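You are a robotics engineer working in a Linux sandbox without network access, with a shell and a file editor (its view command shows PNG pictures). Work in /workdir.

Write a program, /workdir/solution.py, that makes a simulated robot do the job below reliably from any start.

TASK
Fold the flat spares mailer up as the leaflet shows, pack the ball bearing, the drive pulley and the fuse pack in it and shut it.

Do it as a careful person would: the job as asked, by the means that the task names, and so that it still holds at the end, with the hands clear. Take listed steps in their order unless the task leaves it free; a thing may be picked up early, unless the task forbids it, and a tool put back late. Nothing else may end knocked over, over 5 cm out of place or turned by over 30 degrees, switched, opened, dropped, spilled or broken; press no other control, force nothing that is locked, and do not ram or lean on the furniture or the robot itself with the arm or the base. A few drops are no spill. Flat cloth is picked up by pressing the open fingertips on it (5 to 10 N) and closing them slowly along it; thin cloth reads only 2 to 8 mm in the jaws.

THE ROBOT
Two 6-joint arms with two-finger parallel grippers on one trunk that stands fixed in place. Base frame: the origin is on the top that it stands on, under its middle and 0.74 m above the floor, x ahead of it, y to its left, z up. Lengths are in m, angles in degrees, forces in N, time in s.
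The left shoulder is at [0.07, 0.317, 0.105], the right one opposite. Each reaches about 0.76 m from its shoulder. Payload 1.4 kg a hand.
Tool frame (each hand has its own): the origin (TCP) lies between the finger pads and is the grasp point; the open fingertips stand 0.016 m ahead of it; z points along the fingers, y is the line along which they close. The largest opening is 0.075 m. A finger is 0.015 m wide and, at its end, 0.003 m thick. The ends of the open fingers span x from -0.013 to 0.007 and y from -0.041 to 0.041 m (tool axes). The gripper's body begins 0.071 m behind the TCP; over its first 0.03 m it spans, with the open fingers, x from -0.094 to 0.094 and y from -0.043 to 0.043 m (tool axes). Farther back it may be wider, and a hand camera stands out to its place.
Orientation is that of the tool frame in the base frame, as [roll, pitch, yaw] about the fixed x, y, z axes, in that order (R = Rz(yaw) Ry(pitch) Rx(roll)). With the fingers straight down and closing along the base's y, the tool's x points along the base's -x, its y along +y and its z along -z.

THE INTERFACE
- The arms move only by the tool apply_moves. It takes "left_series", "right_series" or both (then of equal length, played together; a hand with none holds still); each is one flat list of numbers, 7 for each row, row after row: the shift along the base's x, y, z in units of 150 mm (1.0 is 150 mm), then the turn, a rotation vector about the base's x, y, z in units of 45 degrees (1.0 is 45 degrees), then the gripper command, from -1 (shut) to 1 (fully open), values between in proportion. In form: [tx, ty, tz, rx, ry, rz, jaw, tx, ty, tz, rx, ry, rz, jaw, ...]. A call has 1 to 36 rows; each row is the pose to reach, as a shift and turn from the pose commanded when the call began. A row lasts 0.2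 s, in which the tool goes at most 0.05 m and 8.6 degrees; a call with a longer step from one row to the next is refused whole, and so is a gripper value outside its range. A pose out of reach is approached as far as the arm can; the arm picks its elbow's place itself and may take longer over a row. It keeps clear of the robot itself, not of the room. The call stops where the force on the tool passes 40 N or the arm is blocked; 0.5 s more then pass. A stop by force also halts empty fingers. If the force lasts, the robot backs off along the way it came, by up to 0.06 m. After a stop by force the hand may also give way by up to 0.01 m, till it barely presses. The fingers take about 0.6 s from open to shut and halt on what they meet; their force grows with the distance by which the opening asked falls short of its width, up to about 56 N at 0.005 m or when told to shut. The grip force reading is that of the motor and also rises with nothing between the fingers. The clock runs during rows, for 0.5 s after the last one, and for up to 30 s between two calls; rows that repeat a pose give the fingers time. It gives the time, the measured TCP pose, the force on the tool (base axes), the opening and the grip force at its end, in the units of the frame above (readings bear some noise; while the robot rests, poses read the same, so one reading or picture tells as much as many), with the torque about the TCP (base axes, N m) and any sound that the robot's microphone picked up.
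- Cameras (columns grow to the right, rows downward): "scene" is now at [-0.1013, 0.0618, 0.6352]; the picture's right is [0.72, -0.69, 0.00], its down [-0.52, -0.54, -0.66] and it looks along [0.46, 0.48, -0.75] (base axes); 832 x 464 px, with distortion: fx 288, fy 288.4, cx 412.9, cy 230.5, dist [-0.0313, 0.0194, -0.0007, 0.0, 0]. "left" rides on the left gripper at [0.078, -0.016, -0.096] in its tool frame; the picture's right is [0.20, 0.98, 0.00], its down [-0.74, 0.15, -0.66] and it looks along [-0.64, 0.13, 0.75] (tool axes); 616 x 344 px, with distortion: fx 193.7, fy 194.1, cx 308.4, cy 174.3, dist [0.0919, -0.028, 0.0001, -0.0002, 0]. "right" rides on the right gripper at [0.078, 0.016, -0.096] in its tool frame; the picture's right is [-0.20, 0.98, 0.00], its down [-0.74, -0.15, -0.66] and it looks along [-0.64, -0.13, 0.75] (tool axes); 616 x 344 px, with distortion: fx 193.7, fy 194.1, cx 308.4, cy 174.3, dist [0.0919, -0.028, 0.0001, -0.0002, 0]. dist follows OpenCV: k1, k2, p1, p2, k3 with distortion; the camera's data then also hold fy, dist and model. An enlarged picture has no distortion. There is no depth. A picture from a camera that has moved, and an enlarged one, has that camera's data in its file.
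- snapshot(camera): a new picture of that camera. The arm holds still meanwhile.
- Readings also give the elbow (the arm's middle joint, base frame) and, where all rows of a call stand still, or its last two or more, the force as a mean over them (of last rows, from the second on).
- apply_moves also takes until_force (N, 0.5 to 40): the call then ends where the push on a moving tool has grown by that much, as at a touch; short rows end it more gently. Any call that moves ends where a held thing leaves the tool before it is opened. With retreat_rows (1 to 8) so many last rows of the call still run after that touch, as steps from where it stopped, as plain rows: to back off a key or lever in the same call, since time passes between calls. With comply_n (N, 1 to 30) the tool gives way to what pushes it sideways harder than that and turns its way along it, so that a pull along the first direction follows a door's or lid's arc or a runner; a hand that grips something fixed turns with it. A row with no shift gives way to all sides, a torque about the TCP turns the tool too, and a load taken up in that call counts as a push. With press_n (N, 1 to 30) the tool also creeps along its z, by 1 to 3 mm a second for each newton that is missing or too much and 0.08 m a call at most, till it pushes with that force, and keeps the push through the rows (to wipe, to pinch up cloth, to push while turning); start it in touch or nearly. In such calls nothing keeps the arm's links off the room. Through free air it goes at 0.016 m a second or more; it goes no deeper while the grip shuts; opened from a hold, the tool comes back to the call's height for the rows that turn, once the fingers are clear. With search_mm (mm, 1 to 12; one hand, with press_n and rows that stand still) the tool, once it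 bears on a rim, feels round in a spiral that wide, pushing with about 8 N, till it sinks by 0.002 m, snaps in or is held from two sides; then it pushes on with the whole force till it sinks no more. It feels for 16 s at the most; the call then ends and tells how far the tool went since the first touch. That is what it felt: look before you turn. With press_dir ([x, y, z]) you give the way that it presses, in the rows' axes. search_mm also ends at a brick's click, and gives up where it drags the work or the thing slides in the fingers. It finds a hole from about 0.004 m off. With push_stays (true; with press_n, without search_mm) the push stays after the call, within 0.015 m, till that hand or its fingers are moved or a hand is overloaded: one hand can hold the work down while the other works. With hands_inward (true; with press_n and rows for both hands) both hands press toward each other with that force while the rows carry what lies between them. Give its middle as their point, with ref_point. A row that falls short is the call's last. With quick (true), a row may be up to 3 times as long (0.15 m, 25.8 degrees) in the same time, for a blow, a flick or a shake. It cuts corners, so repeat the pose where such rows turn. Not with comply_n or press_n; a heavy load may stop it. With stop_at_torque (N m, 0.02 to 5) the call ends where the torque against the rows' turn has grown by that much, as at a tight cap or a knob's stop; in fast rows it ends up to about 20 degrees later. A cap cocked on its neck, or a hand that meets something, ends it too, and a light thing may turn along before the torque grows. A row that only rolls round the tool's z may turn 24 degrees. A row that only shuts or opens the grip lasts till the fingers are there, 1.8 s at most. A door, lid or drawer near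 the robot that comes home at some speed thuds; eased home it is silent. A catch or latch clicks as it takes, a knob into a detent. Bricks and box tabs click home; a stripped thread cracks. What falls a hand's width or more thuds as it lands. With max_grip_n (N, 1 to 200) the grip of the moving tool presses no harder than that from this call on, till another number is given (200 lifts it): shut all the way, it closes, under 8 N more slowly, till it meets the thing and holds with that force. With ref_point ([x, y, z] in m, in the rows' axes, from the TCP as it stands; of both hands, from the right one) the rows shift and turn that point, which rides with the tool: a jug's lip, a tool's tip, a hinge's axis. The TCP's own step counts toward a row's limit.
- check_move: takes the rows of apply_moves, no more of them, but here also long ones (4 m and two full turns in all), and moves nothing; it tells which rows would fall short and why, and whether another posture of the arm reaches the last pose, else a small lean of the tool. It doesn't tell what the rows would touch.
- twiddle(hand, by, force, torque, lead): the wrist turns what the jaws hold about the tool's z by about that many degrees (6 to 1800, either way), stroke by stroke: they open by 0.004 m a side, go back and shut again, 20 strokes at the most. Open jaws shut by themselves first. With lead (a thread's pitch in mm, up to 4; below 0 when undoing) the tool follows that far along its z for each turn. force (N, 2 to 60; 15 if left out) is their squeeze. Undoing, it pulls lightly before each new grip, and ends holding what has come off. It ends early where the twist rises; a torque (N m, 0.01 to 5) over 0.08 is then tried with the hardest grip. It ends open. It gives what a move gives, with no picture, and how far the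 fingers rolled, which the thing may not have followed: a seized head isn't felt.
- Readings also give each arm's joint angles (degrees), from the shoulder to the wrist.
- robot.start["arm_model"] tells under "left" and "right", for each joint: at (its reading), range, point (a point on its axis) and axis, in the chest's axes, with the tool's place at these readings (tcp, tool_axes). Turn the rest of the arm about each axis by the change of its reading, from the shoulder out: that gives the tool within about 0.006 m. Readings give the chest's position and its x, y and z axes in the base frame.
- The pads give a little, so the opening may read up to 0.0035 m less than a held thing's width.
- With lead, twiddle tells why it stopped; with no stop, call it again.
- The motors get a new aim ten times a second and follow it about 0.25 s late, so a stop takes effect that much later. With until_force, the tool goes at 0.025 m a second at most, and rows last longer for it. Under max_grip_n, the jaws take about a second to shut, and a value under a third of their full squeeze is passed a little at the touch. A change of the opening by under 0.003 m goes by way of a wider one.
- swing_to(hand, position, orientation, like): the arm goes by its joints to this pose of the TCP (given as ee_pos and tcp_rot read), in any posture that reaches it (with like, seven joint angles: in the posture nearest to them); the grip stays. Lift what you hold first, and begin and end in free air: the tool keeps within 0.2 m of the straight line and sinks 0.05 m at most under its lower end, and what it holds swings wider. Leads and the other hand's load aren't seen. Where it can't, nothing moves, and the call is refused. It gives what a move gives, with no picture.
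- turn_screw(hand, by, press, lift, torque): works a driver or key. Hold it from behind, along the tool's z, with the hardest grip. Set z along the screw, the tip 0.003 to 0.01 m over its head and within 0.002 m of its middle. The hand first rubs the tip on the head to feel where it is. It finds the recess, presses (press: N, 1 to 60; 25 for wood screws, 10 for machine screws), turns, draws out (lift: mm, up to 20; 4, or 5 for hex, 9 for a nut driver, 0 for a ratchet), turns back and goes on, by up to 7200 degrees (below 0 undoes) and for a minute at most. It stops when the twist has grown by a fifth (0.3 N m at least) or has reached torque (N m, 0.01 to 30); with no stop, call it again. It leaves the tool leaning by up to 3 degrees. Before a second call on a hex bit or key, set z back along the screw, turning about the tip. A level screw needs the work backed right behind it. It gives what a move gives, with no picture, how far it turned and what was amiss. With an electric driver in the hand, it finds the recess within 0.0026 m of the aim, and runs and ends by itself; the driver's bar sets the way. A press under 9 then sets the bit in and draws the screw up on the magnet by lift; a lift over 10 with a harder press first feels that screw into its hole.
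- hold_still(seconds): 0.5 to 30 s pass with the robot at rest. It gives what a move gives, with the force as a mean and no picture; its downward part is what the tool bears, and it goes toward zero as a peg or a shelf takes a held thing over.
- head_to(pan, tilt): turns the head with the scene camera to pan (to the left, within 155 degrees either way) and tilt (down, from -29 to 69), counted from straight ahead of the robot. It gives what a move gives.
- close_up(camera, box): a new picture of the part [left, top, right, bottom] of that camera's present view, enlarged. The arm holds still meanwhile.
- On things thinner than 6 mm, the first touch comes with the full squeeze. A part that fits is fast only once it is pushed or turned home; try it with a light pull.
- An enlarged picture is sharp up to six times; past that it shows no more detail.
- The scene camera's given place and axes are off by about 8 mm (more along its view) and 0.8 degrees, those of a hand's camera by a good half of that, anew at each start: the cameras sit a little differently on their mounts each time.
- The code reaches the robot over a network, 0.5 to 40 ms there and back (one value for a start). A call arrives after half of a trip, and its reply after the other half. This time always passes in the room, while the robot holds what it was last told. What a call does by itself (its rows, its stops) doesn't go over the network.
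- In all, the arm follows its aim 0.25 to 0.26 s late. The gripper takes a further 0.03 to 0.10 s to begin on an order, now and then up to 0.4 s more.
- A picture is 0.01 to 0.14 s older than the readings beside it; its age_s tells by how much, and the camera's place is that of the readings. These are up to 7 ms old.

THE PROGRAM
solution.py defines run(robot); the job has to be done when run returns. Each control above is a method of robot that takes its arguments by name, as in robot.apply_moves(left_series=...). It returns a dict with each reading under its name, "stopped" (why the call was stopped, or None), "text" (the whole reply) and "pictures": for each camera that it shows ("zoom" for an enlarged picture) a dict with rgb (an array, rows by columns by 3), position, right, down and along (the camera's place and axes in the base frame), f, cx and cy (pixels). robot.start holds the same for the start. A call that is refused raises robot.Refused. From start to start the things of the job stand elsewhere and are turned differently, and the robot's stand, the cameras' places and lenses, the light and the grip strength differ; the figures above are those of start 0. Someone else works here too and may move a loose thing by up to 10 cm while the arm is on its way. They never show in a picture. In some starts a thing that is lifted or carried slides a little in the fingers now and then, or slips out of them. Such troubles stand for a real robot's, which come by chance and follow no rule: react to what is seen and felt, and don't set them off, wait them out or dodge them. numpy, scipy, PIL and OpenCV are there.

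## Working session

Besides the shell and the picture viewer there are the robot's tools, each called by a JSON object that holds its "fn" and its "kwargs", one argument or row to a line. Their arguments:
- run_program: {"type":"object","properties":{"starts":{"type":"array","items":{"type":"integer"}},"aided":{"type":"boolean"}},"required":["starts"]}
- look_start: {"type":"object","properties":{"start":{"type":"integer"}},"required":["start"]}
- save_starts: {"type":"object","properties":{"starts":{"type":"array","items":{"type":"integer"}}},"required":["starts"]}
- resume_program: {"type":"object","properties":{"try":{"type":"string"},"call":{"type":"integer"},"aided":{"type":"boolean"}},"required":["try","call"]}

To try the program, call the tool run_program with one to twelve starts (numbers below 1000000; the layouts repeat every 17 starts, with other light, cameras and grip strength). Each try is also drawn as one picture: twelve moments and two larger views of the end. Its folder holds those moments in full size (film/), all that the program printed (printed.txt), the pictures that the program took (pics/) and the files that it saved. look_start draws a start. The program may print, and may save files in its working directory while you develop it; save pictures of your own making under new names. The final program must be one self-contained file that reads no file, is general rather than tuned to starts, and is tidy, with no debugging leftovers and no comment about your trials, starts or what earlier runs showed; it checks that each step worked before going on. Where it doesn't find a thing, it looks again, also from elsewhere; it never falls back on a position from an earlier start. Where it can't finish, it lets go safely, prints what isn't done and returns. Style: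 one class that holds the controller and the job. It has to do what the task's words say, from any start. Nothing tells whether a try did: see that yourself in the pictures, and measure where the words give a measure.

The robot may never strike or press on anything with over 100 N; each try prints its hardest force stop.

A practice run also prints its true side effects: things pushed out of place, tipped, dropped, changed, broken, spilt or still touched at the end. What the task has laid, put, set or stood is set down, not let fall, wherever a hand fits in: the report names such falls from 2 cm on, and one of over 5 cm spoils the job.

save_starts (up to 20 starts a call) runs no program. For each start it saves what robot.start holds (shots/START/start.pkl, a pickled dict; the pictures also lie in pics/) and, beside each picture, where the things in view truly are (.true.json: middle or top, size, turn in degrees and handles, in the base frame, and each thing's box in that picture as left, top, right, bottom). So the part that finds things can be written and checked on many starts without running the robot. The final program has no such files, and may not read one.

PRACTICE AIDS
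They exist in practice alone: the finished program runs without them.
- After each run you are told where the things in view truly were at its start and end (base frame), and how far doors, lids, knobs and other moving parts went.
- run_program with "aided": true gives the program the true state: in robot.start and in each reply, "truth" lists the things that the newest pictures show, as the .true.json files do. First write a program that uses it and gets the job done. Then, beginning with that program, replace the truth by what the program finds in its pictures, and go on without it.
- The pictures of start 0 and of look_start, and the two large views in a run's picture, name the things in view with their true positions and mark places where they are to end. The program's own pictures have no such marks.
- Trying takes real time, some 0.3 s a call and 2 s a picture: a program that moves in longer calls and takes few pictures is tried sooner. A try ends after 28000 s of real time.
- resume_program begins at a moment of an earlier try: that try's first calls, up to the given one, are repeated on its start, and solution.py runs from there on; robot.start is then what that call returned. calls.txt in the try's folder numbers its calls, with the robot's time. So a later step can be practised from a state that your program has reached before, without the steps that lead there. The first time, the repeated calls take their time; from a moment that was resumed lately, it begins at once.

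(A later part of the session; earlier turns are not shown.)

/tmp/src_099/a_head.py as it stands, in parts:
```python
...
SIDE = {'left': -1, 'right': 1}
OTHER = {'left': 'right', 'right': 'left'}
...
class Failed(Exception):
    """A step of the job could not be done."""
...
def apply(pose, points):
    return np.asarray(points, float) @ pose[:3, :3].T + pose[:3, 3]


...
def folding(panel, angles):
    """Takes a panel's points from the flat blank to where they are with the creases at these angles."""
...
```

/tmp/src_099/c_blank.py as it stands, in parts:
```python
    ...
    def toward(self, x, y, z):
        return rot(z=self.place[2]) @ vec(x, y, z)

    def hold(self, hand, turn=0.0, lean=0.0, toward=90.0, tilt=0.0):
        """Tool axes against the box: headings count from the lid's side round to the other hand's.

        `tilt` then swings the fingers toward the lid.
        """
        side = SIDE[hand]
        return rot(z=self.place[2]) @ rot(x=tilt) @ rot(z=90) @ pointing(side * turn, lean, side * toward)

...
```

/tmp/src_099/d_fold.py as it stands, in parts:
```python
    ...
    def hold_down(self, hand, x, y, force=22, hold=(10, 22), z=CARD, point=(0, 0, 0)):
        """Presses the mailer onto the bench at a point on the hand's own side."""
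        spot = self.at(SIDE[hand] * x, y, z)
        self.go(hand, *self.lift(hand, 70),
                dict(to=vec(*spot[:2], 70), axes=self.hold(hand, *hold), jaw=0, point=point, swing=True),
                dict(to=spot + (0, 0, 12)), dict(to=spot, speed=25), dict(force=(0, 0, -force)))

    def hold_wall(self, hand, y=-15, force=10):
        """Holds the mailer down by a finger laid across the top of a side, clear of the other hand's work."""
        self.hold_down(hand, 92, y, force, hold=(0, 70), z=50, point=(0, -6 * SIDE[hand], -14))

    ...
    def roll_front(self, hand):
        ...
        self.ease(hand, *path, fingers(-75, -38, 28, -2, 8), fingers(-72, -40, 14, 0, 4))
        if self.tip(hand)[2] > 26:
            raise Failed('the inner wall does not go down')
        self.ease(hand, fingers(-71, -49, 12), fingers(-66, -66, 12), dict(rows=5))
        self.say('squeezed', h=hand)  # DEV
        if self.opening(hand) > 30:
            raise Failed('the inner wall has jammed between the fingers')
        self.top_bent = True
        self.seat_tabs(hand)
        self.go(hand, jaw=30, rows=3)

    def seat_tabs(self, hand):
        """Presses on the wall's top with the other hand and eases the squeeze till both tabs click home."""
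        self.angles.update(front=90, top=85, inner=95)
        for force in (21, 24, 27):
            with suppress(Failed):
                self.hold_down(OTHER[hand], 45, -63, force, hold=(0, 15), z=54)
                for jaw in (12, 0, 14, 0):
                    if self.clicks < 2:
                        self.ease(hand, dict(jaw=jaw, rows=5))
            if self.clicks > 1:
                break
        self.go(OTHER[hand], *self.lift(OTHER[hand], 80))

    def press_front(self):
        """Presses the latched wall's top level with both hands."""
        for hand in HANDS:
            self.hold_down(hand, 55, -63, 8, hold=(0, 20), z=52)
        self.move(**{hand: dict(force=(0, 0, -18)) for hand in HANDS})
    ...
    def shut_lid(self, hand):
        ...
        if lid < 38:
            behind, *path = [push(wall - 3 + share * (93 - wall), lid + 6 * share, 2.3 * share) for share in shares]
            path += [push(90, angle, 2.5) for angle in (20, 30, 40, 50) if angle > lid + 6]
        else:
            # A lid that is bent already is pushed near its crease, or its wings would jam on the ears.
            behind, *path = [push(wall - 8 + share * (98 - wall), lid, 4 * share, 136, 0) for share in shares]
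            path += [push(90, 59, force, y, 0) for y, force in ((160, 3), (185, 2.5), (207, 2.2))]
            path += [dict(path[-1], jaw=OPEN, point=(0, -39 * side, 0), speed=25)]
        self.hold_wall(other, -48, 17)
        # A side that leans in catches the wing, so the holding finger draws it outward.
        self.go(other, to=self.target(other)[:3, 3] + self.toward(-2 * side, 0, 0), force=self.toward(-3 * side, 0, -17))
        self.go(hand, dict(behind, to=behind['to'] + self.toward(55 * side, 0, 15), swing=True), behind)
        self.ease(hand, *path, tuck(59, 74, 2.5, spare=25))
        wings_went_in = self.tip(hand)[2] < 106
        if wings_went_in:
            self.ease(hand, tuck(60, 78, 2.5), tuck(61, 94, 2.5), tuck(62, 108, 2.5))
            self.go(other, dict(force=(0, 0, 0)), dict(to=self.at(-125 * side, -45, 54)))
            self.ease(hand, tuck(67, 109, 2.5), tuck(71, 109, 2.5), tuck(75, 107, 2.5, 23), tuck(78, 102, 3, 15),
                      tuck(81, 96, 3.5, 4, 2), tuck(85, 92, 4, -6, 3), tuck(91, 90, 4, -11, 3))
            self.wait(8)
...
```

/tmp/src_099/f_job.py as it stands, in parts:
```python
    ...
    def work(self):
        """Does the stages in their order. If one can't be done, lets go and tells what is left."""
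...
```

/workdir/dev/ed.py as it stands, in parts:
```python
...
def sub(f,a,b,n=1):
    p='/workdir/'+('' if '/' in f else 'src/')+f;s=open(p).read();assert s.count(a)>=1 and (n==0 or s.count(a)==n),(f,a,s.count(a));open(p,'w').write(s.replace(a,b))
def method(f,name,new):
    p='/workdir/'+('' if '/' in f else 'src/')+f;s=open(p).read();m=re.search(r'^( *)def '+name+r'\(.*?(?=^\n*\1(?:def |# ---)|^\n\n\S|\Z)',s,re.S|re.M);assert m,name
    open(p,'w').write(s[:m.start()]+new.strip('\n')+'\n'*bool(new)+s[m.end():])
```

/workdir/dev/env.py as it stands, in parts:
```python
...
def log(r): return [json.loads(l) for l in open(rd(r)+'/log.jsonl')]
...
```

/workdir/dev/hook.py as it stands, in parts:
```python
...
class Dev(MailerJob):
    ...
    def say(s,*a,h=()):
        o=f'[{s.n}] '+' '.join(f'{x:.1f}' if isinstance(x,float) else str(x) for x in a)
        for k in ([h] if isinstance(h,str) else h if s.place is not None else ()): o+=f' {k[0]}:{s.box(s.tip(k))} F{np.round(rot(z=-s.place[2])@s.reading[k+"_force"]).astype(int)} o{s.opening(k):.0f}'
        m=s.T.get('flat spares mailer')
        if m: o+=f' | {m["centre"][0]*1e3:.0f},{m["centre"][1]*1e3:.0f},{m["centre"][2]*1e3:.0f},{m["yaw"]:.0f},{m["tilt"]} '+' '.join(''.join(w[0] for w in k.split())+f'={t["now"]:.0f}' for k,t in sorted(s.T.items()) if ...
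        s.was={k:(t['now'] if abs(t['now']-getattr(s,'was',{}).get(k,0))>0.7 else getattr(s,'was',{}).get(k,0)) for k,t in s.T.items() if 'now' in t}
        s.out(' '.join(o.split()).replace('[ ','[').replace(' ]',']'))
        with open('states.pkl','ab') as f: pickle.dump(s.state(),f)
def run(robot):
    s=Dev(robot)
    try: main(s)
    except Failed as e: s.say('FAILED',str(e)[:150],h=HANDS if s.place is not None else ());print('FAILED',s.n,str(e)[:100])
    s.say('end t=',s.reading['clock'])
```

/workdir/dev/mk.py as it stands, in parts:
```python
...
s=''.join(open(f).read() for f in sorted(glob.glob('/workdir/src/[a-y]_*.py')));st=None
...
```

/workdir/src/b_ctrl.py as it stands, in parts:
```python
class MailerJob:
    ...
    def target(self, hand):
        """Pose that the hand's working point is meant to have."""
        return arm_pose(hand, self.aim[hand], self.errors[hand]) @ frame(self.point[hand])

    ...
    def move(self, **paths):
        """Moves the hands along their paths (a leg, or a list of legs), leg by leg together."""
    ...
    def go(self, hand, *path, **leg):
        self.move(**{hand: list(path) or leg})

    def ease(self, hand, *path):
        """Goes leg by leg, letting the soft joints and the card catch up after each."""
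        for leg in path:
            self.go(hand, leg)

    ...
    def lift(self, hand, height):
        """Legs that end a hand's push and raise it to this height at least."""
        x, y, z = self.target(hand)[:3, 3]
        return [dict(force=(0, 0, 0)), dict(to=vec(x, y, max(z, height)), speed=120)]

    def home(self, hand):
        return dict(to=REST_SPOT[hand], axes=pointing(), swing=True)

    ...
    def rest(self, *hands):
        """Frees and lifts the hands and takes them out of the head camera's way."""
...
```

```bash
cd /workdir; cat dev/env.py; cat > dev/tab.py <<'EOF'
# tab.py run.. : where the tab truly is while it is being seated
exec(open('/workdir/dev/env.py').read())
for d in sorted(glob.glob('/workdir/runs/*')):
    r=d.split('/')[-1]
    if r[:3]<sys.argv[1]: continue
    try: t=open(d+'/say.txt').read();L={l['n']:l for l in log(r)}
    except: continue
    for m in re.finditer(r'\n\[(\d+)\] squeezed',t):
        n=int(m[1]);o=[]
        if not L[n]['T'] or 'wall top' not in L[n]['T']: continue
        for k in range(n,n+7):
            if k not in L: break
            T=L[k]['T'];a=dict(front=T['front wall']['now'],top=T['wall top']['now'],inner=T['inner wall']['now'])
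            p=apply(folding('inner',a),(50,-171.2,1.6))
            c=re.search(rf'>>{k} .*click',t)
            o.append(f"{a['front']:.1f}/{a['top']:.0f}:{p[1]:.1f}"+('*' if c else ''))
            if c: break
        T=L[n]['T']
        print(r,n,' '.join(f"{T[k]['now']:.1f}" for k in('left side','right side','left front ear','right front ear')),'|',' '.join(o))
EOF
python3 dev/tab.py 083 | cut -c1-200
```

```text
import pickle,json,time,sys,glob
exec(''.join(open(f).read() for f in sorted(glob.glob('/workdir/src/[a-y]_*.py'))))
np.set_printoptions(precision=1,suppress=True,linewidth=200)
def rd(r): return glob.glob(f'/workdir/runs/{r}*')[0]
def log(r): return [json.loads(l) for l in open(rd(r)+'/log.jsonl')]
def job(state):
    j=MailerJob.__new__(MailerJob);j.tight_side=None;j.grips_tried=[];j.__dict__.update(state);j.__dict__.pop('spot',0);j.say=j.note=lambda *a,**k:print(*a);return j
def view(r,n):
    v=pickle.load(open(rd(r)+f'/v{n:03d}.pkl','rb'));v['rgb']=cv2.imread(rd(r)+f'/v{n:03d}.png')[...,::-1].astype(np.float32);return v,job(v['state'])
def states(r):
    f=open(rd(r)+'/states.pkl','rb');o={}
    while f.peek(1): d=pickle.load(f);o[d['n']]=d
    return o
083_start14 281 91.9 90.0 89.9 89.9 | 90.6/56:-62.8 90.6/58:-62.8 89.8/72:-61.7 90.0/76:-63.0 90.5/86:-62.8*
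083_start15 281 90.4 90.4 90.0 90.0 | 90.7/55:-62.8 90.6/58:-62.9 90.5/69:-60.7 90.4/70:-62.9 90.5/83:-62.8*
083_start16 314 89.9 89.8 89.9 89.9 | 90.6/57:-62.9 90.6/58:-62.8 90.1/82:-61.9*
083_start18 351 90.2 89.9 89.9 89.9 | 90.6/57:-62.8 90.6/58:-62.8 90.3/69:-60.3 90.1/71:-63.0 90.5/86:-62.8*
083_start28 280 90.1 90.0 89.9 89.9 | 90.6/56:-62.8 90.6/58:-62.8 90.3/70:-57.3 90.0/71:-62.8 90.5/86:-62.8*
083_start4 278 89.8 89.3 89.9 89.9 | 90.6/57:-62.9 90.6/58:-62.8 89.6/70:-58.5 90.0/71:-62.9 89.9/83:-62.9*
083_start5 296 90.2 89.9 90.0 90.0 | 90.6/57:-62.9 90.6/58:-62.8 89.9/70:-60.8 90.0/75:-62.9 90.5/84:-62.9*
083_start8 339 90.2 89.8 89.9 89.9 | 90.6/57:-62.8 90.6/58:-62.9 90.4/85:-62.9*
083_start9 300 90.2 90.1 90.0 90.0 | 90.6/58:-62.8 90.5/59:-62.8 90.5/69:-60.3 90.2/71:-62.9 90.5/85:-62.8*
084_start13 286 90.1 90.0 89.9 89.9 | 90.6/57:-62.9 90.6/58:-62.9 90.5/69:-57.7 90.3/71:-62.9 90.5/84:-62.8*
084_start14 288 90.2 89.8 90.0 90.0 | 90.6/56:-62.8 90.6/58:-62.9 90.5/69:-60.5 90.3/72:-63.0 90.5/85:-62.7*
084_start20 326 91.9 90.4 89.9 89.9 | 90.6/56:-62.8 90.6/58:-62.8 90.0/70:-60.1 89.9/70:-62.9 89.8/70:-61.3 90.0/70:-63.0 89.7/72:-61.8
084_start28 258 90.3 90.3 90.0 90.0 | 90.6/58:-62.8 90.5/59:-62.8 90.4/69:-60.7 90.0/73:-62.8 90.5/86:-62.8*
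084_start34 283 89.8 88.3 90.6 88.2 | 74.3/3:-37.5 73.8/3:-37.9 73.8/3:-38.0 73.8/3:-38.0 73.8/3:-38.0 73.8/3:-38.0 73.7/3:-38.1
084_start35 339 90.0 89.8 89.9 90.0 | 90.6/57:-62.9 90.6/58:-62.8 90.1/69:-61.6 90.3/71:-62.8 90.5/85:-62.7*
084_start36 290 90.0 89.6 89.9 90.0 | 90.6/57:-62.8 90.6/58:-62.9 90.5/69:-61.3 90.2/72:-62.9 90.5/86:-62.9*
084_start37 344 82.6 90.2 90.9 93.7 | 15.1/5:-110.8 15.1/5:-110.9 15.1/5:-110.9 15.1/5:-110.9 15.1/5:-110.9 15.1/5:-110.9 15.2/5:-110.8
084_start37 369 81.5 75.4 90.1 92.2 | 15.3/5:-110.8 15.4/5:-110.7 15.4/5:-110.7 15.4/5:-110.7 15.4/5:-110.7 15.4/5:-110.7 15.4/5:-110.7
084_start41 283 90.0 89.9 89.9 90.0 | 90.6/57:-62.9 90.6/58:-62.9 90.4/70:-57.8 90.3/70:-62.9 90.5/86:-62.8*
084_start44 248 90.1 90.0 89.9 89.9 | 90.6/57:-62.8 90.6/58:-62.8 90.4/69:-60.4 90.3/70:-62.9 90.5/84:-62.8*
084_start5 289 89.1 88.6 90.0 90.0 | 90.6/57:-62.8 90.6/58:-62.9 90.5/85:-62.8*
085_start37 326 89.1 88.3 90.0 90.0 | 90.6/57:-62.8 90.6/58:-62.9 90.5/85:-62.1*
086_start12 293 91.9 90.6 89.9 90.0 | 90.7/56:-62.8 90.6/58:-62.8 90.0/70:-60.9 90.0/70:-62.9 89.8/72:-61.8 90.0/73:-62.9 90.5/86:-62.8*
086_start20 351 88.8 88.3 90.0 90.0 | 90.6/57:-62.8 90.6/58:-62.9 90.5/70:-57.3 90.1/72:-63.0 90.5/86:-62.2*
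086_start29 300 91.9 89.9 89.9 90.0 | 90.6/57:-62.8 90.6/59:-62.8 90.1/68:-62.8 90.1/68:-62.8 88.9/63:-52.1 88.0/51:-45.2 87.6/49:-43.8
086_start34 293 89.8 89.7 89.9 90.0 | 90.6/57:-62.8 90.6/58:-62.8 90.5/69:-57.7 90.1/72:-62.9 90.5/85:-62.8*
086_start36 297 90.2 90.2 89.9 89.9 | 90.6/56:-62.9 90.6/58:-62.8 90.1/70:-63.1 90.0/71:-62.9 90.5/87:-62.9*
086_start37 348 91.1 88.7 89.9 90.0 | 90.6/57:-62.8 90.6/58:-62.8 90.5/70:-57.2 90.2/70:-62.9 90.5/86:-62.8*
086_start40 376 88.9 88.1 89.9 90.0 | 90.6/56:-62.8 90.6/58:-62.8 90.3/70:-60.7 90.3/71:-62.9 90.5/88:-62.9*
086_start44 269 90.3 89.1 89.9 89.9 | 90.6/57:-62.8 90.6/58:-62.8 89.5/81:-61.8*
086_start63 272 90.5 89.3 90.0 90.0 | 90.6/57:-62.9 90.6/58:-62.8 90.5/84:-62.8*
087_start57 419 87.4 85.8 89.9 89.6 | 90.1/-2:-33.8 90.0/-1:-34.2 89.5/6:-33.7 52.3/1:-71.2 51.1/1:-72.9 51.1/1:-72.9 51.1/1:-72.9
087_start57 442 89.0 89.0 89.9 90.0 | 90.6/57:-62.8 90.6/58:-62.8 90.6/58:-62.8 90.1/69:-58.6 90.0/72:-62.9 89.5/85:-62.4*
087_start57 464 89.1 89.0 89.8 89.8 | 90.3/82:-63.0 90.0/81:-62.9 90.0/81:-62.9 90.5/89:-62.9 90.3/90:-63.0 90.4/90:-62.9 90.3/90:-63.0
087_start57 490 89.2 89.3 89.8 89.8 | 90.3/87:-63.0 90.0/87:-63.0 90.0/87:-63.0 89.8/89:-62.8 89.9/90:-62.9 89.9/90:-62.9 90.0/90:-63.0
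087_start61 270 89.4 89.0 90.0 90.0 | 90.6/58:-62.7 90.6/59:-62.8 90.5/59:-62.8 89.8/70:-60.8 90.0/71:-62.9 90.5/86:-62.8*
087_start63 351 91.9 89.7 89.9 90.0 | 90.6/57:-62.8 90.6/58:-62.9 90.6/59:-62.8 90.0/71:-61.7 90.2/72:-63.0 90.5/88:-62.9*
089_start12 288 91.9 90.3 89.6 88.8 | 75.2/4:-37.4 75.7/4:-37.1 56.3/2:-66.7 52.9/2:-71.5 48.4/2:-78.0 48.4/2:-78.0 48.4/2:-78.0
089_start12 311 91.0 90.9 89.5 89.5 | 86.4/-2:-35.9 86.5/-2:-36.0 58.5/1:-62.6 53.2/1:-70.0 49.0/1:-75.8 49.0/1:-75.8 49.0/1:-75.8
089_start12 338 91.4 91.6 90.0 89.9 | 90.7/56:-62.8 90.6/58:-62.8 90.6/58:-62.9 89.5/70:-58.3 90.3/71:-62.9 89.7/89:-62.8*
089_start29 307 90.2 90.2 90.0 90.0 | 90.6/57:-62.8 90.6/58:-62.8 90.6/59:-62.8 89.8/65:-59.6 90.0/63:-60.2 85.1/44:-29.1 52.2/34:-53.6
089_start46 251 90.1 90.1 90.0 90.0 | 90.6/57:-62.8 90.6/59:-62.8 90.5/59:-62.8 89.8/70:-60.9 90.2/70:-62.9 90.5/86:-62.8*
089_start51 316 90.1 89.7 89.9 89.9 | 90.6/57:-62.9 90.6/58:-62.8 90.6/58:-62.8 90.5/84:-62.8*
089_start52 412 90.1 90.2 90.0 89.9 | 90.6/57:-62.8 90.6/58:-62.9 90.6/59:-62.8 90.5/85:-62.2*
089_start53 327 89.9 89.7 89.9 89.9 | 90.6/57:-62.9 90.6/58:-62.9 90.6/58:-62.9 90.3/69:-60.3 90.0/72:-62.9 90.5/84:-62.4*
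089_start54 363 90.1 89.7 90.0 90.0 | 90.6/58:-62.8 90.6/59:-62.7 90.5/59:-62.8 90.5/83:-62.6*
089_start57 426 87.5 86.5 89.6 89.5 | 89.9/-4:-34.4 89.8/-4:-34.6 62.5/2:-55.5 54.6/2:-66.2 51.0/2:-71.1 51.0/2:-71.1 51.0/2:-71.1
089_start57 445 89.9 90.5 90.0 90.0 | 90.6/56:-62.8 90.6/58:-62.8 90.6/58:-62.8 89.7/70:-61.0 90.0/73:-62.9 89.5/85:-62.8*
089_start58 340 89.9 89.6 89.9 89.9 | 90.6/57:-62.8 90.6/58:-62.9 90.6/58:-62.9 90.5/85:-62.8*
089_start62 378 89.9 90.1 90.0 90.0 | 90.6/57:-62.8 90.6/58:-62.8 90.6/58:-62.8 90.5/86:-62.8*
089_start66 273 91.4 90.0 89.9 90.0 | 90.6/58:-62.8 90.6/59:-62.8 90.5/59:-62.8 90.5/69:-61.5 90.2/71:-62.9 90.5/87:-62.8*
089_start67 331 89.8 89.5 89.9 89.9 | 90.6/57:-62.8 90.6/58:-62.8 90.6/58:-62.9 89.9/70:-60.0 90.0/72:-62.9 90.1/86:-62.7*
090_start29 331 89.5 89.3 89.9 89.9 | 90.6/57:-62.8 90.6/58:-62.8 90.5/69:-61.6 90.3/70:-62.9 90.5/86:-62.8*
093_start54 363 90.1 90.2 89.9 90.0 | 90.6/57:-62.8 90.6/58:-62.9 90.5/81:-61.6*
102_start1013 257 90.3 89.8 89.9 89.9 | 90.6/57:-62.8 90.6/58:-62.9 89.9/70:-58.3 90.0/70:-62.9 89.6/81:-61.7*
102_start1066 281 91.9 90.3 89.9 90.0 | 90.6/56:-62.8 90.6/58:-62.8 89.9/69:-61.6 90.0/70:-62.9 89.9/70:-60.8 90.0/70:-62.9 90.0/70:-62.9
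102_start1074 360 91.9 89.9 89.9 90.0 | 90.6/56:-62.8 90.6/57:-62.8 89.8/71:-61.7 89.9/72:-62.9 89.7/72:-61.7 90.0/72:-62.9 90.0/72:-62.9
102_start1083 436 90.5 90.6 90.0 90.0 | 90.7/56:-62.8 90.6/57:-62.8 90.3/69:-60.9 90.3/70:-62.9 89.8/82:-62.8*
```

```bash
cd /workdir; cat > dev/hist.py <<'EOF'
exec(open('/workdir/dev/env.py').read())
for r in sys.argv[2:]:
    o=[];last=-9
    for l in log(r):
        if sys.argv[1] not in l['T']: continue
        a=l['T'][sys.argv[1]]['now']
        if abs(a-last)>0.6: o.append(f"{l['n']}:{a:.0f}");last=a
    print(r,' '.join(o))
EOF
python3 dev/hist.py 'left side' 102_start1066 102_start1074 102_start1013 102_start1083 087_start63 089_start66 089_start53; python3 dev/hist.py 'right side' 102_start1066 102_start1074; grep -E "^\[(1[5-9][0-9]|2[0-6][0-9])\]|obs" runs/102_start1066/say.txt | cut -c1-170 | head -50
```

```text
102_start1066 3:0 149:25 150:26 151:10 175:14 176:135 177:139 178:144 179:148 180:149 181:156 182:92 202:88 203:87 206:66 207:65 209:64 213:84 216:88 220:67 221:65 223:64 227:86 230:88 236:83 246:84 254:88 259:86 261:92
102_start1074 1:0 244:29 245:32 246:14 270:20 271:136 272:142 273:146 274:150 275:153 276:158 277:94 297:66 298:64 300:63 304:86 307:66 308:65 312:64 314:84 319:83 322:83 329:84 338:83 339:84 340:92 440:90 515:89
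102_start1013 1:0 140:31 141:33 142:15 163:18 164:134 165:139 166:143 167:147 169:151 170:89 190:67 191:66 192:65 197:85 200:67 201:66 207:85 216:83 219:84 235:83 236:84 237:90
102_start1083 3:0 301:30 302:32 303:14 326:16 327:134 328:138 329:143 330:146 332:149 333:88 357:67 358:66 360:65 364:86 367:88 371:67 372:66 373:66 374:64 378:84 381:88 387:83 388:82 390:83 395:88 401:83 402:82 409:88 414:86 416:89 431:90 436:90 438:89 626:90
087_start63 3:0 201:26 202:28 203:11 229:15 230:135 231:140 232:145 233:148 234:150 235:156 236:92 256:88 257:89 260:88 261:87 264:66 265:64 271:86 274:88 278:66 279:65 281:64 285:84 288:88 294:83 297:85 316:84 317:83 324:88 329:86 331:92 362:90
089_start66 1:0 162:26 163:29 164:12 184:17 185:135 186:140 187:144 188:147 190:153 191:90 210:67 211:65 215:64 217:84 220:67 221:66 222:65 227:84 232:82 242:83 251:86 252:87 253:91 459:90 460:89
089_start53 1:0 211:24 212:26 213:10 237:13 238:131 239:138 240:143 241:146 242:147 243:148 244:88 264:68 265:66 266:65 269:65 271:85 274:67 275:66 276:65 277:64 281:85 286:83 287:80 296:84 297:83 305:85 306:86 307:88 322:89 330:88 341:89 494:89 507:90
102_start1066 1:0 163:40 164:50 165:20 192:135 193:140 194:146 195:149 196:150 197:158 198:94 208:84 234:67 237:66 241:88 244:67 245:66 249:66 251:87 276:89 279:90 300:88 302:89
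102_start1074 1:0 258:26 259:27 260:11 286:12 287:130 288:138 289:142 290:145 291:146 293:87 299:84 317:68 318:66 319:66 322:65 324:87 327:68 328:67 329:66 334:87 355:88 357:89 360:90 362:88 375:89
[150] held l:[-138.8 -2.1 22.6] F[-19 -5 1] o75 | 243,114,2,-90,0 ls=26
obs155 [248.2 121. -90.5] err[-0.6 -0.1 -0.1] 184 1.00 ls=10+4
[162] in l:[-79.1 -3.6 2.9] F[-11 -1 26] o0 r:[143.7 -3.2 0.1] F[23 -5 0] o75 | 243,114,2,-90,0 ls=10
[163] pried r:[133.1 -3.6 31.2] F[24 -6 4] o75 | 243,114,1,-90,0 rs=40
[164] held r:[127.4 -3.4 37.] F[19 -3 7] o75 | 243,114,1,-90,0 rs=50
obs169 [248.3 121. -90.5] err[-0.4 -0.2 -0. ] 186 1.00 rs=20-1
[170] rests | 243,114,2,-90,0 rs=20
[175] under l:[-131.2 -0.7 1.6] F[-11 2 0] o0 | 243,114,2,-90,0 ls=14
[180] -69,-0.1,24.0 F-12,-0,7 139/-7 ;177 -67,0.0,22.2 F-14,-0,16 144/-20 ;178 -66,-0.2,21.0 F-12,-0,14 148/-31 ;179 -66,-0.2,20.4 F-11,0,13 149/-35 ;180 | 243,114,1,-90,
[181] over l:[-63.6 0.4 17.6] F[-7 0 9] o0 | 243,113,1,-90,0 lbe=-61 lfe=-61 ls=156
obs185 [248.9 120.8 -90.5] err[ 0.2 -0. -0. ] 178 1.00 ls=92-1 lfe=-31-1 lbe=-32+5
[186] rests | 243,113,2,-90,0 lbe=-32 lfe=-31 ls=92
[191] under r:[127.1 2. 2.4] F[4 -4 2] o0 | 243,113,2,-90,0
[196] 69,2.6,24.0 F14,-5,11 140/-9 ;193 67,3.2,22.7 F17,-3,15 146/-22 ;194 65,3.4,21.6 F17,-2,13 149/-34 ;195 65,3.2,20.6 F14,-3,12 150/-41 ;196 | 243,113,1,-90,0 rbe=-41
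[197] over r:[63. 3.4 17.2] F[11 -3 10] o0 | 243,114,1,-90,0 rbe=-69 rfe=-69 rs=158
obs201 [248.9 120.8 -90.4] err[ 0.1 -0.4 0. ] 150 1.00 rs=94-4 rfe=-38-0 rbe=-38+3
[201] OK 2 fold_sides | 243,114,2,-90,0 rbe=-38 rfe=-38 rs=94
[201] recentre [-23. -15.9 10.4] | 243,114,2,-90,0
obs205 [230.2 100.4 -80. ] err[ 0.7 -0.2 0.1] 176 1.00
[208] pinched r:[94.4 99. 36.] F[7 -10 -1] o2 | 224,92,5,-79,1 lbe=-26 lfe=-26 ls=65 rbe=3 rs=84
[210] over r:[82.4 36.9 33.9] F[-6 4 1] o2 | 225,92,4,-79,2 lfe=-24 rbe=156
obs215 [228.4 93.5 -81.7] err[ 0.4 -0.5 0.2] 182 1.00 ls=84-1 rs=84-2 rbe=93+1
[215] recentre [35.5 -3.6 0.7] | 222,86,2,-81,0 lbe=-24 lfe=-24 ls=84 rbe=93
obs219 [263. 88.3 -81.2] err[ 0.5 -0.2 0.2] 177 1.00
[222] pinched r:[94.3 -103.5 33.3] F[6 -2 0] o2 | 264,80,4,-80,1 bw=-1 fw=1 lfe=-15 ls=65 rfe=5
[224] over r:[80.3 -22.9 37.7] F[-4 5 1] o2 | 259,79,4,-81,1 lfe=-17 ls=64 rfe=158
obs229 [263.5 81.3 -82.5] err[ 0.6 -0.1 0. ] 171 1.00 ls=86-1 rs=84-1 rfe=94-1
[229] recentre [-19.5 -1.4 1.5] | 257,74,2,-82,0 bw=-0 lfe=-24 ls=86 rfe=94
obs233 [243.7 76.9 -81. ] err[ 0.4 -0.1 -0. ] 166 1.00
[236] pinched l:[-92.7 99.2 34.6] F[-4 -4 0] o2 | 239,69,2,-81,0 lbe=4 ls=83 rs=66
[238] over l:[-82.1 36.8 35.8] F[4 2 1] o2 | 240,69,2,-81,0 lbe=157
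obs243 [244.8 85.9 -80.1] err[ 0.5 -0.3 0.1] 172 1.00 ls=83-1 rs=88-1 lbe=94-1
[246] pinched l:[-93. -102.3 32.6] F[-5 0 -1] o2 | 240,79,2,-80,0 lbe=94 lfe=4 ls=84
[248] over l:[-81.1 -31.1 34.9] F[4 2 1] o2 | 239,78,2,-80,0 lfe=158
obs253 [244.3 94.1 -79.4] err[ 0.7 -0.2 0.3] 163 1.00 ls=83-1 rs=87-1 lfe=94+2
[253] OK 3 fold_ears | 238,87,2,-79,0 lfe=94 rs=87
[253] recentre [14.6 3.7 5.4] | 238,87,2,-79,0
obs257 [258. 94.2 -74.8] err[ 0.8 -0.2 0.1] 165 1.00
[259] lifted l:[-90. -5.1 58.] F[-3 -6 -2] o2 r:[108.9 -146.9 12.5] F[1 -1 4] o73 | 258,86,27,-75,7 bw=1 ls=86
[261] down l:[-90.9 -7.1 73.4] F[-1 0 -3] o25 r:[65.7 -146.8 3.6] F[1 1 3] o73 | 252,88,11,-74,4 bw=2 fw=3 iw=2 ls=92 wt=2
[263] pinched r:[61.6 -80.5 72.9] F[-2 6 3] o2 | 253,86,1,-74,0 bw=0 fw=79 iw=3 wt=4
[265] over r:[60.8 -98.7 46.5] F[2 -7 2] o2 | 253,86,1,-74,0 fw=34 iw=92 wt=10
[266] free r:[59. -95.3 101.1] F[-2 -2 -3] o25 | 253,86,1,-74,0 fw=42 iw=52 wt=1
obs269 [259.8 92.9 -74.8] err[ 1. -0.1 0.1] 176 1.00 ls=92-1 rs=87-1 front=42-1 inner=52+5
obs269 [259.8 92.9 -74.8] err[ 1. -0.1 0.1] 176 1.00 ls=92-1 rs=87-1 front=42-1 inner=52+6
obs301 [295.7 70.9 -90.3] err[-36.5 385.4 57.1] -150 0.11 front=89-1 top=47+37 inner=116-22
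obs301 [295.1 71.6 -90.4] err[-37.1 386.1 56.9] -128 0.13 ls=92+3 rs=88-28 front=89-42 top=47-25 inner=116-38
obs302 [368.3 216.9 -42.9] err[ 37.8 540. 112.3] -82 0.25 front=52+37 top=40+44 inner=77+17
obs302 [181.3 217.7 -90.9] err[-149.1 540.7 64.3] -86 0.18 ls=92-21 rs=89+6 front=52+9 top=40-20 inner=77-8
```

```bash
cd /workdir; grep -n "hold_wall" src/*.py; cat > /tmp/e.py <<'EOF'
exec(open('/workdir/dev/ed.py').read())
method('d_fold.py','hold_wall','''    def hold_wall(self, hand):
        """Holds the mailer down by a finger across the top of a side. It draws the side outward, where nothing catches on it."""
        side = SIDE[hand]
        self.hold_down(hand, 92, -48, 17, hold=(0, 70), z=50, point=(0, -6 * side, -14))
        self.go(hand, to=self.target(hand)[:3, 3] + self.toward(2 * side, 0, 0), force=self.toward(3 * side, 0, -17))
''')
sub('d_fold.py','''        self.hold_wall(other, -48, 17)
        # A side that leans in catches the wing, so the holding finger draws it outward.
        self.go(other, to=self.target(other)[:3, 3] + self.toward(-2 * side, 0, 0), force=self.toward(-3 * side, 0, -17))
''','''        self.hold_wall(other)
''')
method('d_fold.py','seat_tabs','''    def seat_tabs(self, hand):
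        """Presses on the wall's top with the other hand and eases the squeeze till both tabs click home."""
        other = OTHER[hand]
        self.angles.update(front=90, top=85, inner=95)
        for tries, force in enumerate((21, 22, 25)):
            with suppress(Failed):
                if tries:
                    self.hold_wall(other)
                    self.ease(hand, dict(jaw=14, rows=5), dict(jaw=0, rows=5))
                self.hold_down(other, 45, -63, force, hold=(0, 15), z=54)
                for jaw in (12, 0, 14, 0, 14, 0):
                    if self.clicks < 2:
                        self.ease(hand, dict(jaw=jaw, rows=5))
            if self.clicks > 1:
                return self.go(other, *self.lift(other, 80))
        raise Failed('the tabs have not clicked home')
''')
EOF
cat dev/ed.py; python3 /tmp/e.py; cat > dev/x.py <<'EOF'
ONCE=False
def main(s):
    s.WATCH=('front','top','inner','left side','right side')
    s.seat_tabs('right')
    s.go('right',jaw=30,rows=3)
    s.rest()
    s.say('rest')
EOF
python3 dev/mk.py dev/x.py 102_start1066 281
```

```text
src/d_fold.py:18:    def hold_wall(self, hand, y=-15, force=10):
src/d_fold.py:302:        self.hold_wall(other, -48, 17)
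import re,sys
def sub(f,a,b,n=1):
    p='/workdir/'+('' if '/' in f else 'src/')+f;s=open(p).read();assert s.count(a)>=1 and (n==0 or s.count(a)==n),(f,a,s.count(a));open(p,'w').write(s.replace(a,b))
def method(f,name,new):
    p='/workdir/'+('' if '/' in f else 'src/')+f;s=open(p).read();m=re.search(r'^( *)def '+name+r'\(.*?(?=^\n*\1(?:def |# ---)|^\n\n\S|\Z)',s,re.S|re.M);assert m,name
    open(p,'w').write(s[:m.start()]+new.strip('\n')+'\n'*bool(new)+s[m.end():])
```

```bash
cd /workdir; grep -n -A18 "def seat_tabs" src/d_fold.py; grep -n -A6 "def hold_wall" src/d_fold.py; tail -c 300 solution.py | head -c 100; echo; grep -n -A8 "^def main" solution.py; ls runs | tail -3
```

```text
218:    def seat_tabs(self, hand):
219-        """Presses on the wall's top with the other hand and eases the squeeze till both tabs click home."""
220-        other = OTHER[hand]
221-        self.angles.update(front=90, top=85, inner=95)
222-        for tries, force in enumerate((21, 22, 25)):
223-            with suppress(Failed):
224-                if tries:
225-                    self.hold_wall(other)
226-                    self.ease(hand, dict(jaw=14, rows=5), dict(jaw=0, rows=5))
227-                self.hold_down(other, 45, -63, force, hold=(0, 15), z=54)
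228-                for jaw in (12, 0, 14, 0, 14, 0):
229-                    if self.clicks < 2:
230-                        self.ease(hand, dict(jaw=jaw, rows=5))
231-            if self.clicks > 1:
232-                return self.go(other, *self.lift(other, 80))
233-        raise Failed('the tabs have not clicked home')
234-
235-    def press_front(self):
236-        """Presses the latched wall's top level with both hands."""
18:    def hold_wall(self, hand):
19-        """Holds the mailer down by a finger across the top of a side. It draws the side outward, where nothing catches on it."""
20-        side = SIDE[hand]
21-        self.hold_down(hand, 92, -48, 17, hold=(0, 70), z=50, point=(0, -6 * side, -14))
22-        self.go(hand, to=self.target(hand)[:3, 3] + self.toward(2 * side, 0, 0), force=self.toward(3 * side, 0, -17))
23-
24-    def pry_side(self, hand, force):
9qVveshFkZYoKYnumZWGx/zVqg/yzJHPpWOb8qZlVkeibM26Ff1bOe1Ic89see9Xv9bd3nX9Ifv/V+duMPf7tVf1zl/ePOTE923W
2027:def main(s):
2028-    s.WATCH=('front','top','inner','left side','right side')
2029-    s.seat_tabs('right')
2030-    s.go('right',jaw=30,rows=3)
2031-    s.rest()
2032-    s.say('rest')
2033-
2034-FIRST=0
2035-QUIET=False
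102_start1074
102_start1083
103_start1066
```

{"fn": "resume_program", "kwargs": {
  "try": "102_start1066",
  "call": 281,
  "aided": true
}}

```text
start 1066: the program ran to its end; ended at 693 s after 9 calls; force stops 0; side effects: kit box front is still touched; kit box inner is still touched; picture: runs/104_start1066/film.png
truly, at the start (base frame, m): flat spares mailer middle [0.16, 0.082, 0.002], turned -65.0 degrees; ball bearing middle [0.043, -0.106, 0.009], turned -71.0 degrees; flat spares mailer inside top [0.162, 0.083, 0.003], turned -65.0 degrees; drive pulley middle [0.002, 0.481, 0.009], turned -38.0 degrees; fuse pack middle [0.145, -0.188, 0.009], turned -38.0 degrees; flat spares mailer lid flap middle [0.399, 0.196, 0.002], turned to 0.0 degrees (shut 90.0, open 0.0); leaflet middle [0.454, -0.246, 0.133], turned -88.0 degrees; flat spares mailer left lid wing middle [0.281, 0.256, 0.002], turned to 0.0 degrees (shut 90.0, open 0.0); flat spares mailer lid middle [0.324, 0.16, 0.002], turned to -0.0 degrees (shut 90.0, open 0.0); flat spares mailer left back ear middle [0.194, 0.226, 0.002], turned to 0.0 degrees (shut 90.0, open 0.0); flat spares mailer right lid wing middle [0.371, 0.066, 0.002], turned to 0.0 degrees (shut 90.0, open 0.0); flat spares mailer back wall middle [0.244, 0.122, 0.002], turned to -0.0 degrees (shut 90.0, open 0.0); parts carton middle [0.487, 0.53, 0.032], turned -90.0 degrees; parts bin middle [0.475, 0.53, 0.038], turned -92.0 degrees; flat spares mailer right side middle [0.21, -0.022, 0.002], turned to 0.0 degrees (shut 90.0, open 0.0); flat spares mailer right back ear middle [0.293, 0.018, 0.002], turned to 0.0 degrees (shut 90.0, open 0.0)
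truly, at the end (base frame, m): flat spares mailer middle [0.255, 0.082, 0.002], turned -76.0 degrees; ball bearing middle [0.222, -0.408, 0.009], turned 7.0 degrees; flat spares mailer inside top [0.257, 0.083, 0.003], turned -76.0 degrees; drive pulley middle [0.002, 0.481, 0.009], turned -38.0 degrees; fuse pack middle [0.145, -0.188, 0.009], turned -38.0 degrees; flat spares mailer right front ear middle [0.207, 0.006, 0.026], turned to 89.6 degrees (shut 90.0, open 0.0); flat spares mailer front wall middle [0.188, 0.065, 0.026], turned to 90.0 degrees (shut 90.0, open 0.0); flat spares mailer inner wall middle [0.194, 0.067, 0.029], turned to 110.9 degrees (shut 90.0, open 0.0); flat spares mailer wall top middle [0.191, 0.066, 0.051], turned to 69.2 degrees (shut 90.0, open 0.0); flat spares mailer left side middle [0.232, 0.17, 0.026], turned to 91.8 degrees (shut 90.0, open 0.0); flat spares mailer right side middle [0.278, -0.006, 0.026], turned to 90.3 degrees (shut 90.0, open 0.0); flat spares mailer left back ear middle [0.301, 0.16, 0.025], turned to 93.4 degrees (shut 90.0, open 0.0); flat spares mailer right back ear middle [0.334, 0.036, 0.025], turned to 92.4 degrees (shut 90.0, open 0.0); flat spares mailer back wall middle [0.345, 0.106, 0.002], turned to 0.2 degrees (shut 90.0, open 0.0); flat spares mailer left lid wing middle [0.407, 0.23, 0.002], turned to 0.3 degrees (shut 90.0, open 0.0); flat spares mailer right lid wing middle [0.46, 0.027, 0.002], turned to 0.3 degrees (shut 90.0, open 0.0)
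truly, parts that move: flat spares mailer lid flap turns from 90 (shut) to 0 (open) degrees: 0 at the start, 0 to 0 on the way, 0 at the end; flat spares mailer left lid wing turns from 90 (shut) to 0 (open) degrees: 0 at the start, 0 to 0.3 on the way, 0.3 at the end; flat spares mailer lid turns from 90 (shut) to 0 (open) degrees: -0 at the start, -0.2 to -0 on the way, -0 at the end; flat spares mailer left back ear turns from 90 (shut) to 0 (open) degrees: 0 at the start, 0 to 93.4 on the way, 93.4 at the end; flat spares mailer right lid wing turns from 90 (shut) to 0 (open) degrees: 0 at the start, 0 to 0.3 on the way, 0.3 at the end; flat spares mailer back wall turns from 90 (shut) to 0 (open) degrees: -0 at the start, -0 to 0.2 on the way, 0.2 at the end; flat spares mailer right side turns from 90 (shut) to 0 (open) degrees: 0 at the start, 0 to 90.3 on the way, 90.3 at the end; flat spares mailer right back ear turns from 90 (shut) to 0 (open) degrees: 0 at the start, 0 to 92.5 on the way, 92.4 at the end
[283] 53,-66.1,7.2 F-1,3,-1 90/70/108/92/90 ;283 | 255,82,2,-76,0 iw=108 wt=70
[284] 53,-65.7,7.4 F-3,4,0 90/71/110/92/90 ;284 | 255,82,2,-76,0 iw=110
[285] 52,-65.5,7.5 F-2,3,-1 90/70/108/92/90 ;285 | 255,82,2,-76,0 fw=90 iw=108
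[286] 52,-66.0,7.6 F-1,4,0 90/70/110/92/90 ;286 | 255,82,2,-76,0 iw=110
[287] 52,-66.2,7.6 F-1,4,-1 90/70/108/92/90 ;287 | 255,82,2,-76,0 iw=108
[288] 52,-65.6,7.7 F-0,2,-0 90/70/110/92/90 ;288 | 255,82,2,-76,0 iw=110
  >>289 left hand out of reach, approached as far as the arm can: row 19 (row 19: the arm would meet the robot's body; short by 0.004 m and 0.0 degrees)
  >>290 left hand out of reach, approached as far as the arm can: row 6 (row 6: the arm would meet the robot's body; short by 0.007 m and 0.0 degrees)
[290] FAILED the tabs have not clicked home l:[-91.6 -50.3 64.2] F[-1 0 4] o0 r:[53.1 -67. 8.5] F[-1 2 -1] o9 | 255,82,2,-76,0 wt=69
FAILED 290 the tabs have not clicked home
[290] end t= 693.1 | 255,82,2,-76,0
```

```bash
cd /workdir; grep -n -A12 "def hold(" src/*.py; cat > /tmp/e.py <<'EOF'
exec(open('/workdir/dev/ed.py').read())
method('d_fold.py','hold_wall','''    def hold_wall(self, hand):
        """Holds the mailer down by a finger laid across the top of a side, clear of the other hand's work."""
        side = SIDE[hand]
        self.hold_down(hand, 92, -48, 17, hold=(0, 70), z=50, point=(0, -6 * side, -14))
        # A side that leans in catches the wing, so the finger draws it outward.
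        self.go(hand, to=self.target(hand)[:3, 3] + self.toward(2 * side, 0, 0), force=self.toward(3 * side, 0, -17))
''')
method('d_fold.py','seat_tabs','''    def seat_tabs(self, hand):
        """Presses on the wall's top with the other hand and eases the squeeze till both tabs click home."""
        other = OTHER[hand]
        self.angles.update(front=90, top=85, inner=95)
        for tries, force in enumerate((21, 22, 25)):
            with suppress(Failed):
                if tries:
                    # A side that leans in catches the wall's top, so a finger's flank pushes it outward.
                    self.hold_down(other, 57, -10, 15, hold=(0, 10))
                    self.move(**{other: dict(axes=self.hold(other, 0, 19 + tries)), hand: dict(jaw=14, rows=7)})
                    self.ease(hand, dict(jaw=0, rows=5))
                self.hold_down(other, 45, -63, force, hold=(0, 15), z=54)
                for jaw in (12, 0, 14, 0, 14, 0):
                    if self.clicks < 2:
                        self.ease(hand, dict(jaw=jaw, rows=5))
            if self.clicks > 1:
                return self.go(other, *self.lift(other, 80))
        raise Failed('the tabs have not clicked home')
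''')
EOF
python3 /tmp/e.py; python3 dev/mk.py dev/x.py 102_start1066 281; sed -n 1,60p dev/dry.py
```

```text
src/c_blank.py:13:    def hold(self, hand, turn=0.0, lean=0.0, toward=90.0, tilt=0.0):
src/c_blank.py-14-        """Tool axes against the box: headings count from the lid's side round to the other hand's.
src/c_blank.py-15-
src/c_blank.py-16-        `tilt` then swings the fingers toward the lid.
src/c_blank.py-17-        """
src/c_blank.py-18-        side = SIDE[hand]
src/c_blank.py-19-        return rot(z=self.place[2]) @ rot(x=tilt) @ rot(z=90) @ pointing(side * turn, lean, side * toward)
src/c_blank.py-20-
src/c_blank.py-21-    def arms_offset(self):
src/c_blank.py-22-        """How far the place where the head sees the hands at work lies from where their motors tell."""
src/c_blank.py-23-        spot = vec(*WORK_SPOT[:2], 20)
src/c_blank.py-24-        return np.mean([spot - forward(hand, self.solve(hand, spot, pointing(0, 20, 90 * SIDE[hand])))[:3, 3]
src/c_blank.py-25-                        for hand in HANDS], 0) * (1, 1, 0)
# dry.py x.py run call : kinematic dry run with clearances
exec(open('/workdir/dev/env.py').read());exec(open('/workdir/dev/clr.py').read());W=dict;ONCE=True;L='left'
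class Dry(MailerJob):
    def __init__(s,st): s.angles=dict.fromkeys(CREASES,0.);s.trim={h:np.zeros((2,6)) for h in HANDS};s.__dict__.update(st);s.SWEEP=[{}];s.rows={h:[] for h in HANDS};s.t=0
    def call(s,c,**k): s.t+=k.get('seconds',0)
    def settle(s,*a,**k): s.t+=2
    def joints(s,h): return s.aim[h]
    def tip(s,h): return s.target(h)[:3,3]+.01
    def opening(s,h): return max(2,s.jaw[h])
    def lead(s,h):
        s.rows[h].append((s.aim[h],s.jaw[h]));return super().lead(h)
    def send(s,rows):
        n=max(map(len,s.rows.values()));s.t+=.2*n+.5
        w=clearance(s,[{h:s.rows[h][i] if s.rows[h] else (s.aim[h],s.jaw[h]) for h in HANDS} for i in list(range(0,n,2))+[n-1]])
        for h in rows:
            q=min((q for q,_ in rows[h]),key=joint_margin);s.command[h]=rows[h][-1][0]
            if joint_margin(q)<8: w[h+' q']=q.round()
        f=sys._getframe()
        while f.f_code.co_name in('send','move','go'): f=f.f_back
        old=getattr(s,'old',{});s.old=dict(w);w={k:v for k,v in w.items() if k not in old or ' q' in k or v<old[k]-2}
        if w: print(f.f_code.co_name,str({h[0]:s.box(s.target(h)[:3,3]).round().tolist() for h in rows}).replace('.0','').replace(' ',''),*[f'{k}={v}' for k,v in w.items()])
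        s.rows={h:[] for h in HANDS}
    def box(s,p): return apply(np.linalg.inv(flat_frame(s.place)),p)
    def say(s,*a,**k): pass
    note=pic=true=tie=track=say
    clicks=0
    def observe(s,r={},*o):
        s.clicks=2
        if 'back' in r and 'lid' not in r: s.angles.update(back=41 if 'flap' in r else 34,lid=0)
        return r
    def recentre(s): pass
    def attempt(s,f,*a): f(*a);s.rest();return True
    def ease(s,h,*p): s.go(h,*p)
    def tang(s): return s.angles
    def passable(s,*a): return True
exec(open(sys.argv[1]).read());s=Dry(states(sys.argv[2])[int(sys.argv[3])])
if len(sys.argv)>4: s.place=vec(*eval(sys.argv[4]))
main(s);print('dry time',round(s.t))
```

{"fn": "resume_program", "kwargs": {
  "try": "102_start1066",
  "call": 281,
  "aided": true
}}

```text
start 1066: the program ran to its end; ended at 717 s after 18 calls; force stops 0; side effects: none; picture: runs/105_start1066/film.png
truly, at the start (base frame, m): flat spares mailer middle [0.16, 0.082, 0.002], turned -65.0 degrees; ball bearing middle [0.043, -0.106, 0.009], turned -71.0 degrees; flat spares mailer inside top [0.162, 0.083, 0.003], turned -65.0 degrees; drive pulley middle [0.002, 0.481, 0.009], turned -38.0 degrees; fuse pack middle [0.145, -0.188, 0.009], turned -38.0 degrees; flat spares mailer lid flap middle [0.399, 0.196, 0.002], turned to 0.0 degrees (shut 90.0, open 0.0); leaflet middle [0.454, -0.246, 0.133], turned -88.0 degrees; flat spares mailer left lid wing middle [0.281, 0.256, 0.002], turned to 0.0 degrees (shut 90.0, open 0.0); flat spares mailer lid middle [0.324, 0.16, 0.002], turned to -0.0 degrees (shut 90.0, open 0.0); flat spares mailer left back ear middle [0.194, 0.226, 0.002], turned to 0.0 degrees (shut 90.0, open 0.0); flat spares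 mailer right lid wing middle [0.371, 0.066, 0.002], turned to 0.0 degrees (shut 90.0, open 0.0); flat spares mailer back wall middle [0.244, 0.122, 0.002], turned to -0.0 degrees (shut 90.0, open 0.0); parts carton middle [0.487, 0.53, 0.032], turned -90.0 degrees; parts bin middle [0.475, 0.53, 0.038], turned -92.0 degrees; flat spares mailer right side middle [0.21, -0.022, 0.002], turned to 0.0 degrees (shut 90.0, open 0.0); flat spares mailer right back ear middle [0.293, 0.018, 0.002], turned to 0.0 degrees (shut 90.0, open 0.0)
truly, at the end (base frame, m): flat spares mailer middle [0.255, 0.083, 0.002], turned -76.0 degrees; ball bearing middle [0.222, -0.408, 0.009], turned 7.0 degrees; flat spares mailer inside top [0.256, 0.084, 0.003], turned -76.0 degrees; drive pulley middle [0.002, 0.481, 0.009], turned -38.0 degrees; fuse pack middle [0.145, -0.188, 0.009], turned -38.0 degrees; flat spares mailer left side middle [0.232, 0.173, 0.026], turned to 89.0 degrees (shut 90.0, open 0.0); flat spares mailer left back ear middle [0.301, 0.162, 0.026], turned to 93.3 degrees (shut 90.0, open 0.0); flat spares mailer left lid wing middle [0.408, 0.23, 0.002], turned to 0.3 degrees (shut 90.0, open 0.0); leaflet middle [0.471, -0.242, 0.133], turned -92.0 degrees; flat spares mailer wall top middle [0.191, 0.067, 0.05], turned to 81.5 degrees (shut 90.0, open 0.0); flat spares mailer back wall middle [0.345, 0.106, 0.002], turned to -0.0 degrees (shut 90.0, open 0.0); flat spares mailer inner wall middle [0.194, 0.068, 0.027], turned to 97.5 degrees (shut 90.0, open 0.0); flat spares mailer front wall middle [0.188, 0.067, 0.026], turned to 89.5 degrees (shut 90.0, open 0.0); flat spares mailer lid middle [0.431, 0.128, 0.002], turned to 0.0 degrees (shut 90.0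, open 0.0); flat spares mailer right back ear middle [0.333, 0.037, 0.025], turned to 92.4 degrees (shut 90.0, open 0.0); flat spares mailer right front ear middle [0.206, 0.007, 0.025], turned to 89.6 degrees (shut 90.0, open 0.0)
truly, parts that move: flat spares mailer lid flap turns from 90 (shut) to 0 (open) degrees: 0 at the start, 0 to 0 on the way, 0 at the end; flat spares mailer left lid wing turns from 90 (shut) to 0 (open) degrees: 0 at the start, 0 to 0.3 on the way, 0.3 at the end; flat spares mailer lid turns from 90 (shut) to 0 (open) degrees: -0 at the start, -0.2 to -0 on the way, 0 at the end; flat spares mailer left back ear turns from 90 (shut) to 0 (open) degrees: 0 at the start, 0 to 93.4 on the way, 93.3 at the end; flat spares mailer right lid wing turns from 90 (shut) to 0 (open) degrees: 0 at the start, 0 to 0.3 on the way, 0.3 at the end; flat spares mailer back wall turns from 90 (shut) to 0 (open) degrees: -0 at the start, -0.3 to 0.3 on the way, -0 at the end; flat spares mailer right side turns from 90 (shut) to 0 (open) degrees: 0 at the start, 0 to 90.3 on the way, 90.3 at the end; flat spares mailer right back ear turns from 90 (shut) to 0 (open) degrees: 0 at the start, 0 to 92.5 on the way, 92.4 at the end
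[283] 54,-65.8,7.4 F-1,3,-1 90/70/109/92/90 ;283 | 255,82,2,-76,0 iw=109 wt=70
[284] 54,-65.8,7.4 F-2,3,0 90/70/110/92/90 ;284 | 255,82,2,-76,0 iw=110
[285] 53,-65.7,7.5 F-3,3,0 90/70/108/92/90 ;285 | 255,82,2,-76,0 iw=108
[286] 52,-66.1,7.6 F-2,3,0 90/70/110/92/90 ;286 | 255,82,2,-76,0 iw=110
[287] 52,-66.3,7.7 F-2,3,-1 90/70/108/92/90 ;287 | 255,82,2,-76,0 iw=108
[288] 52,-65.8,7.7 F-1,2,0 90/70/110/92/90 ;288 | 255,82,2,-76,0 iw=110
[291] 52,-65.0,9.6 F-1,2,0 90/61/118/88/90 ;291 | 255,83,3,-76,1 iw=118 ls=88 wt=61
[293] 52,-65.1,9.4 F-1,2,-2 90/70/108/88/90 ;293 | 255,84,2,-76,0 fw=90 iw=108 wt=70
[294] 52,-65.3,9.4 F-1,2,-1 90/71/109/88/90 ;294 | 255,84,2,-76,0 iw=109 wt=71
  >>295 heard: click, click
[295] 52,-65.5,9.4 F1,0,-2 90/83/98/89/90 ;295 | 255,83,2,-76,0 iw=98 ls=89 wt=83
[299] rest | 255,83,2,-76,0 wt=82
[299] end t= 716.6 | 255,83,2,-76,0
```

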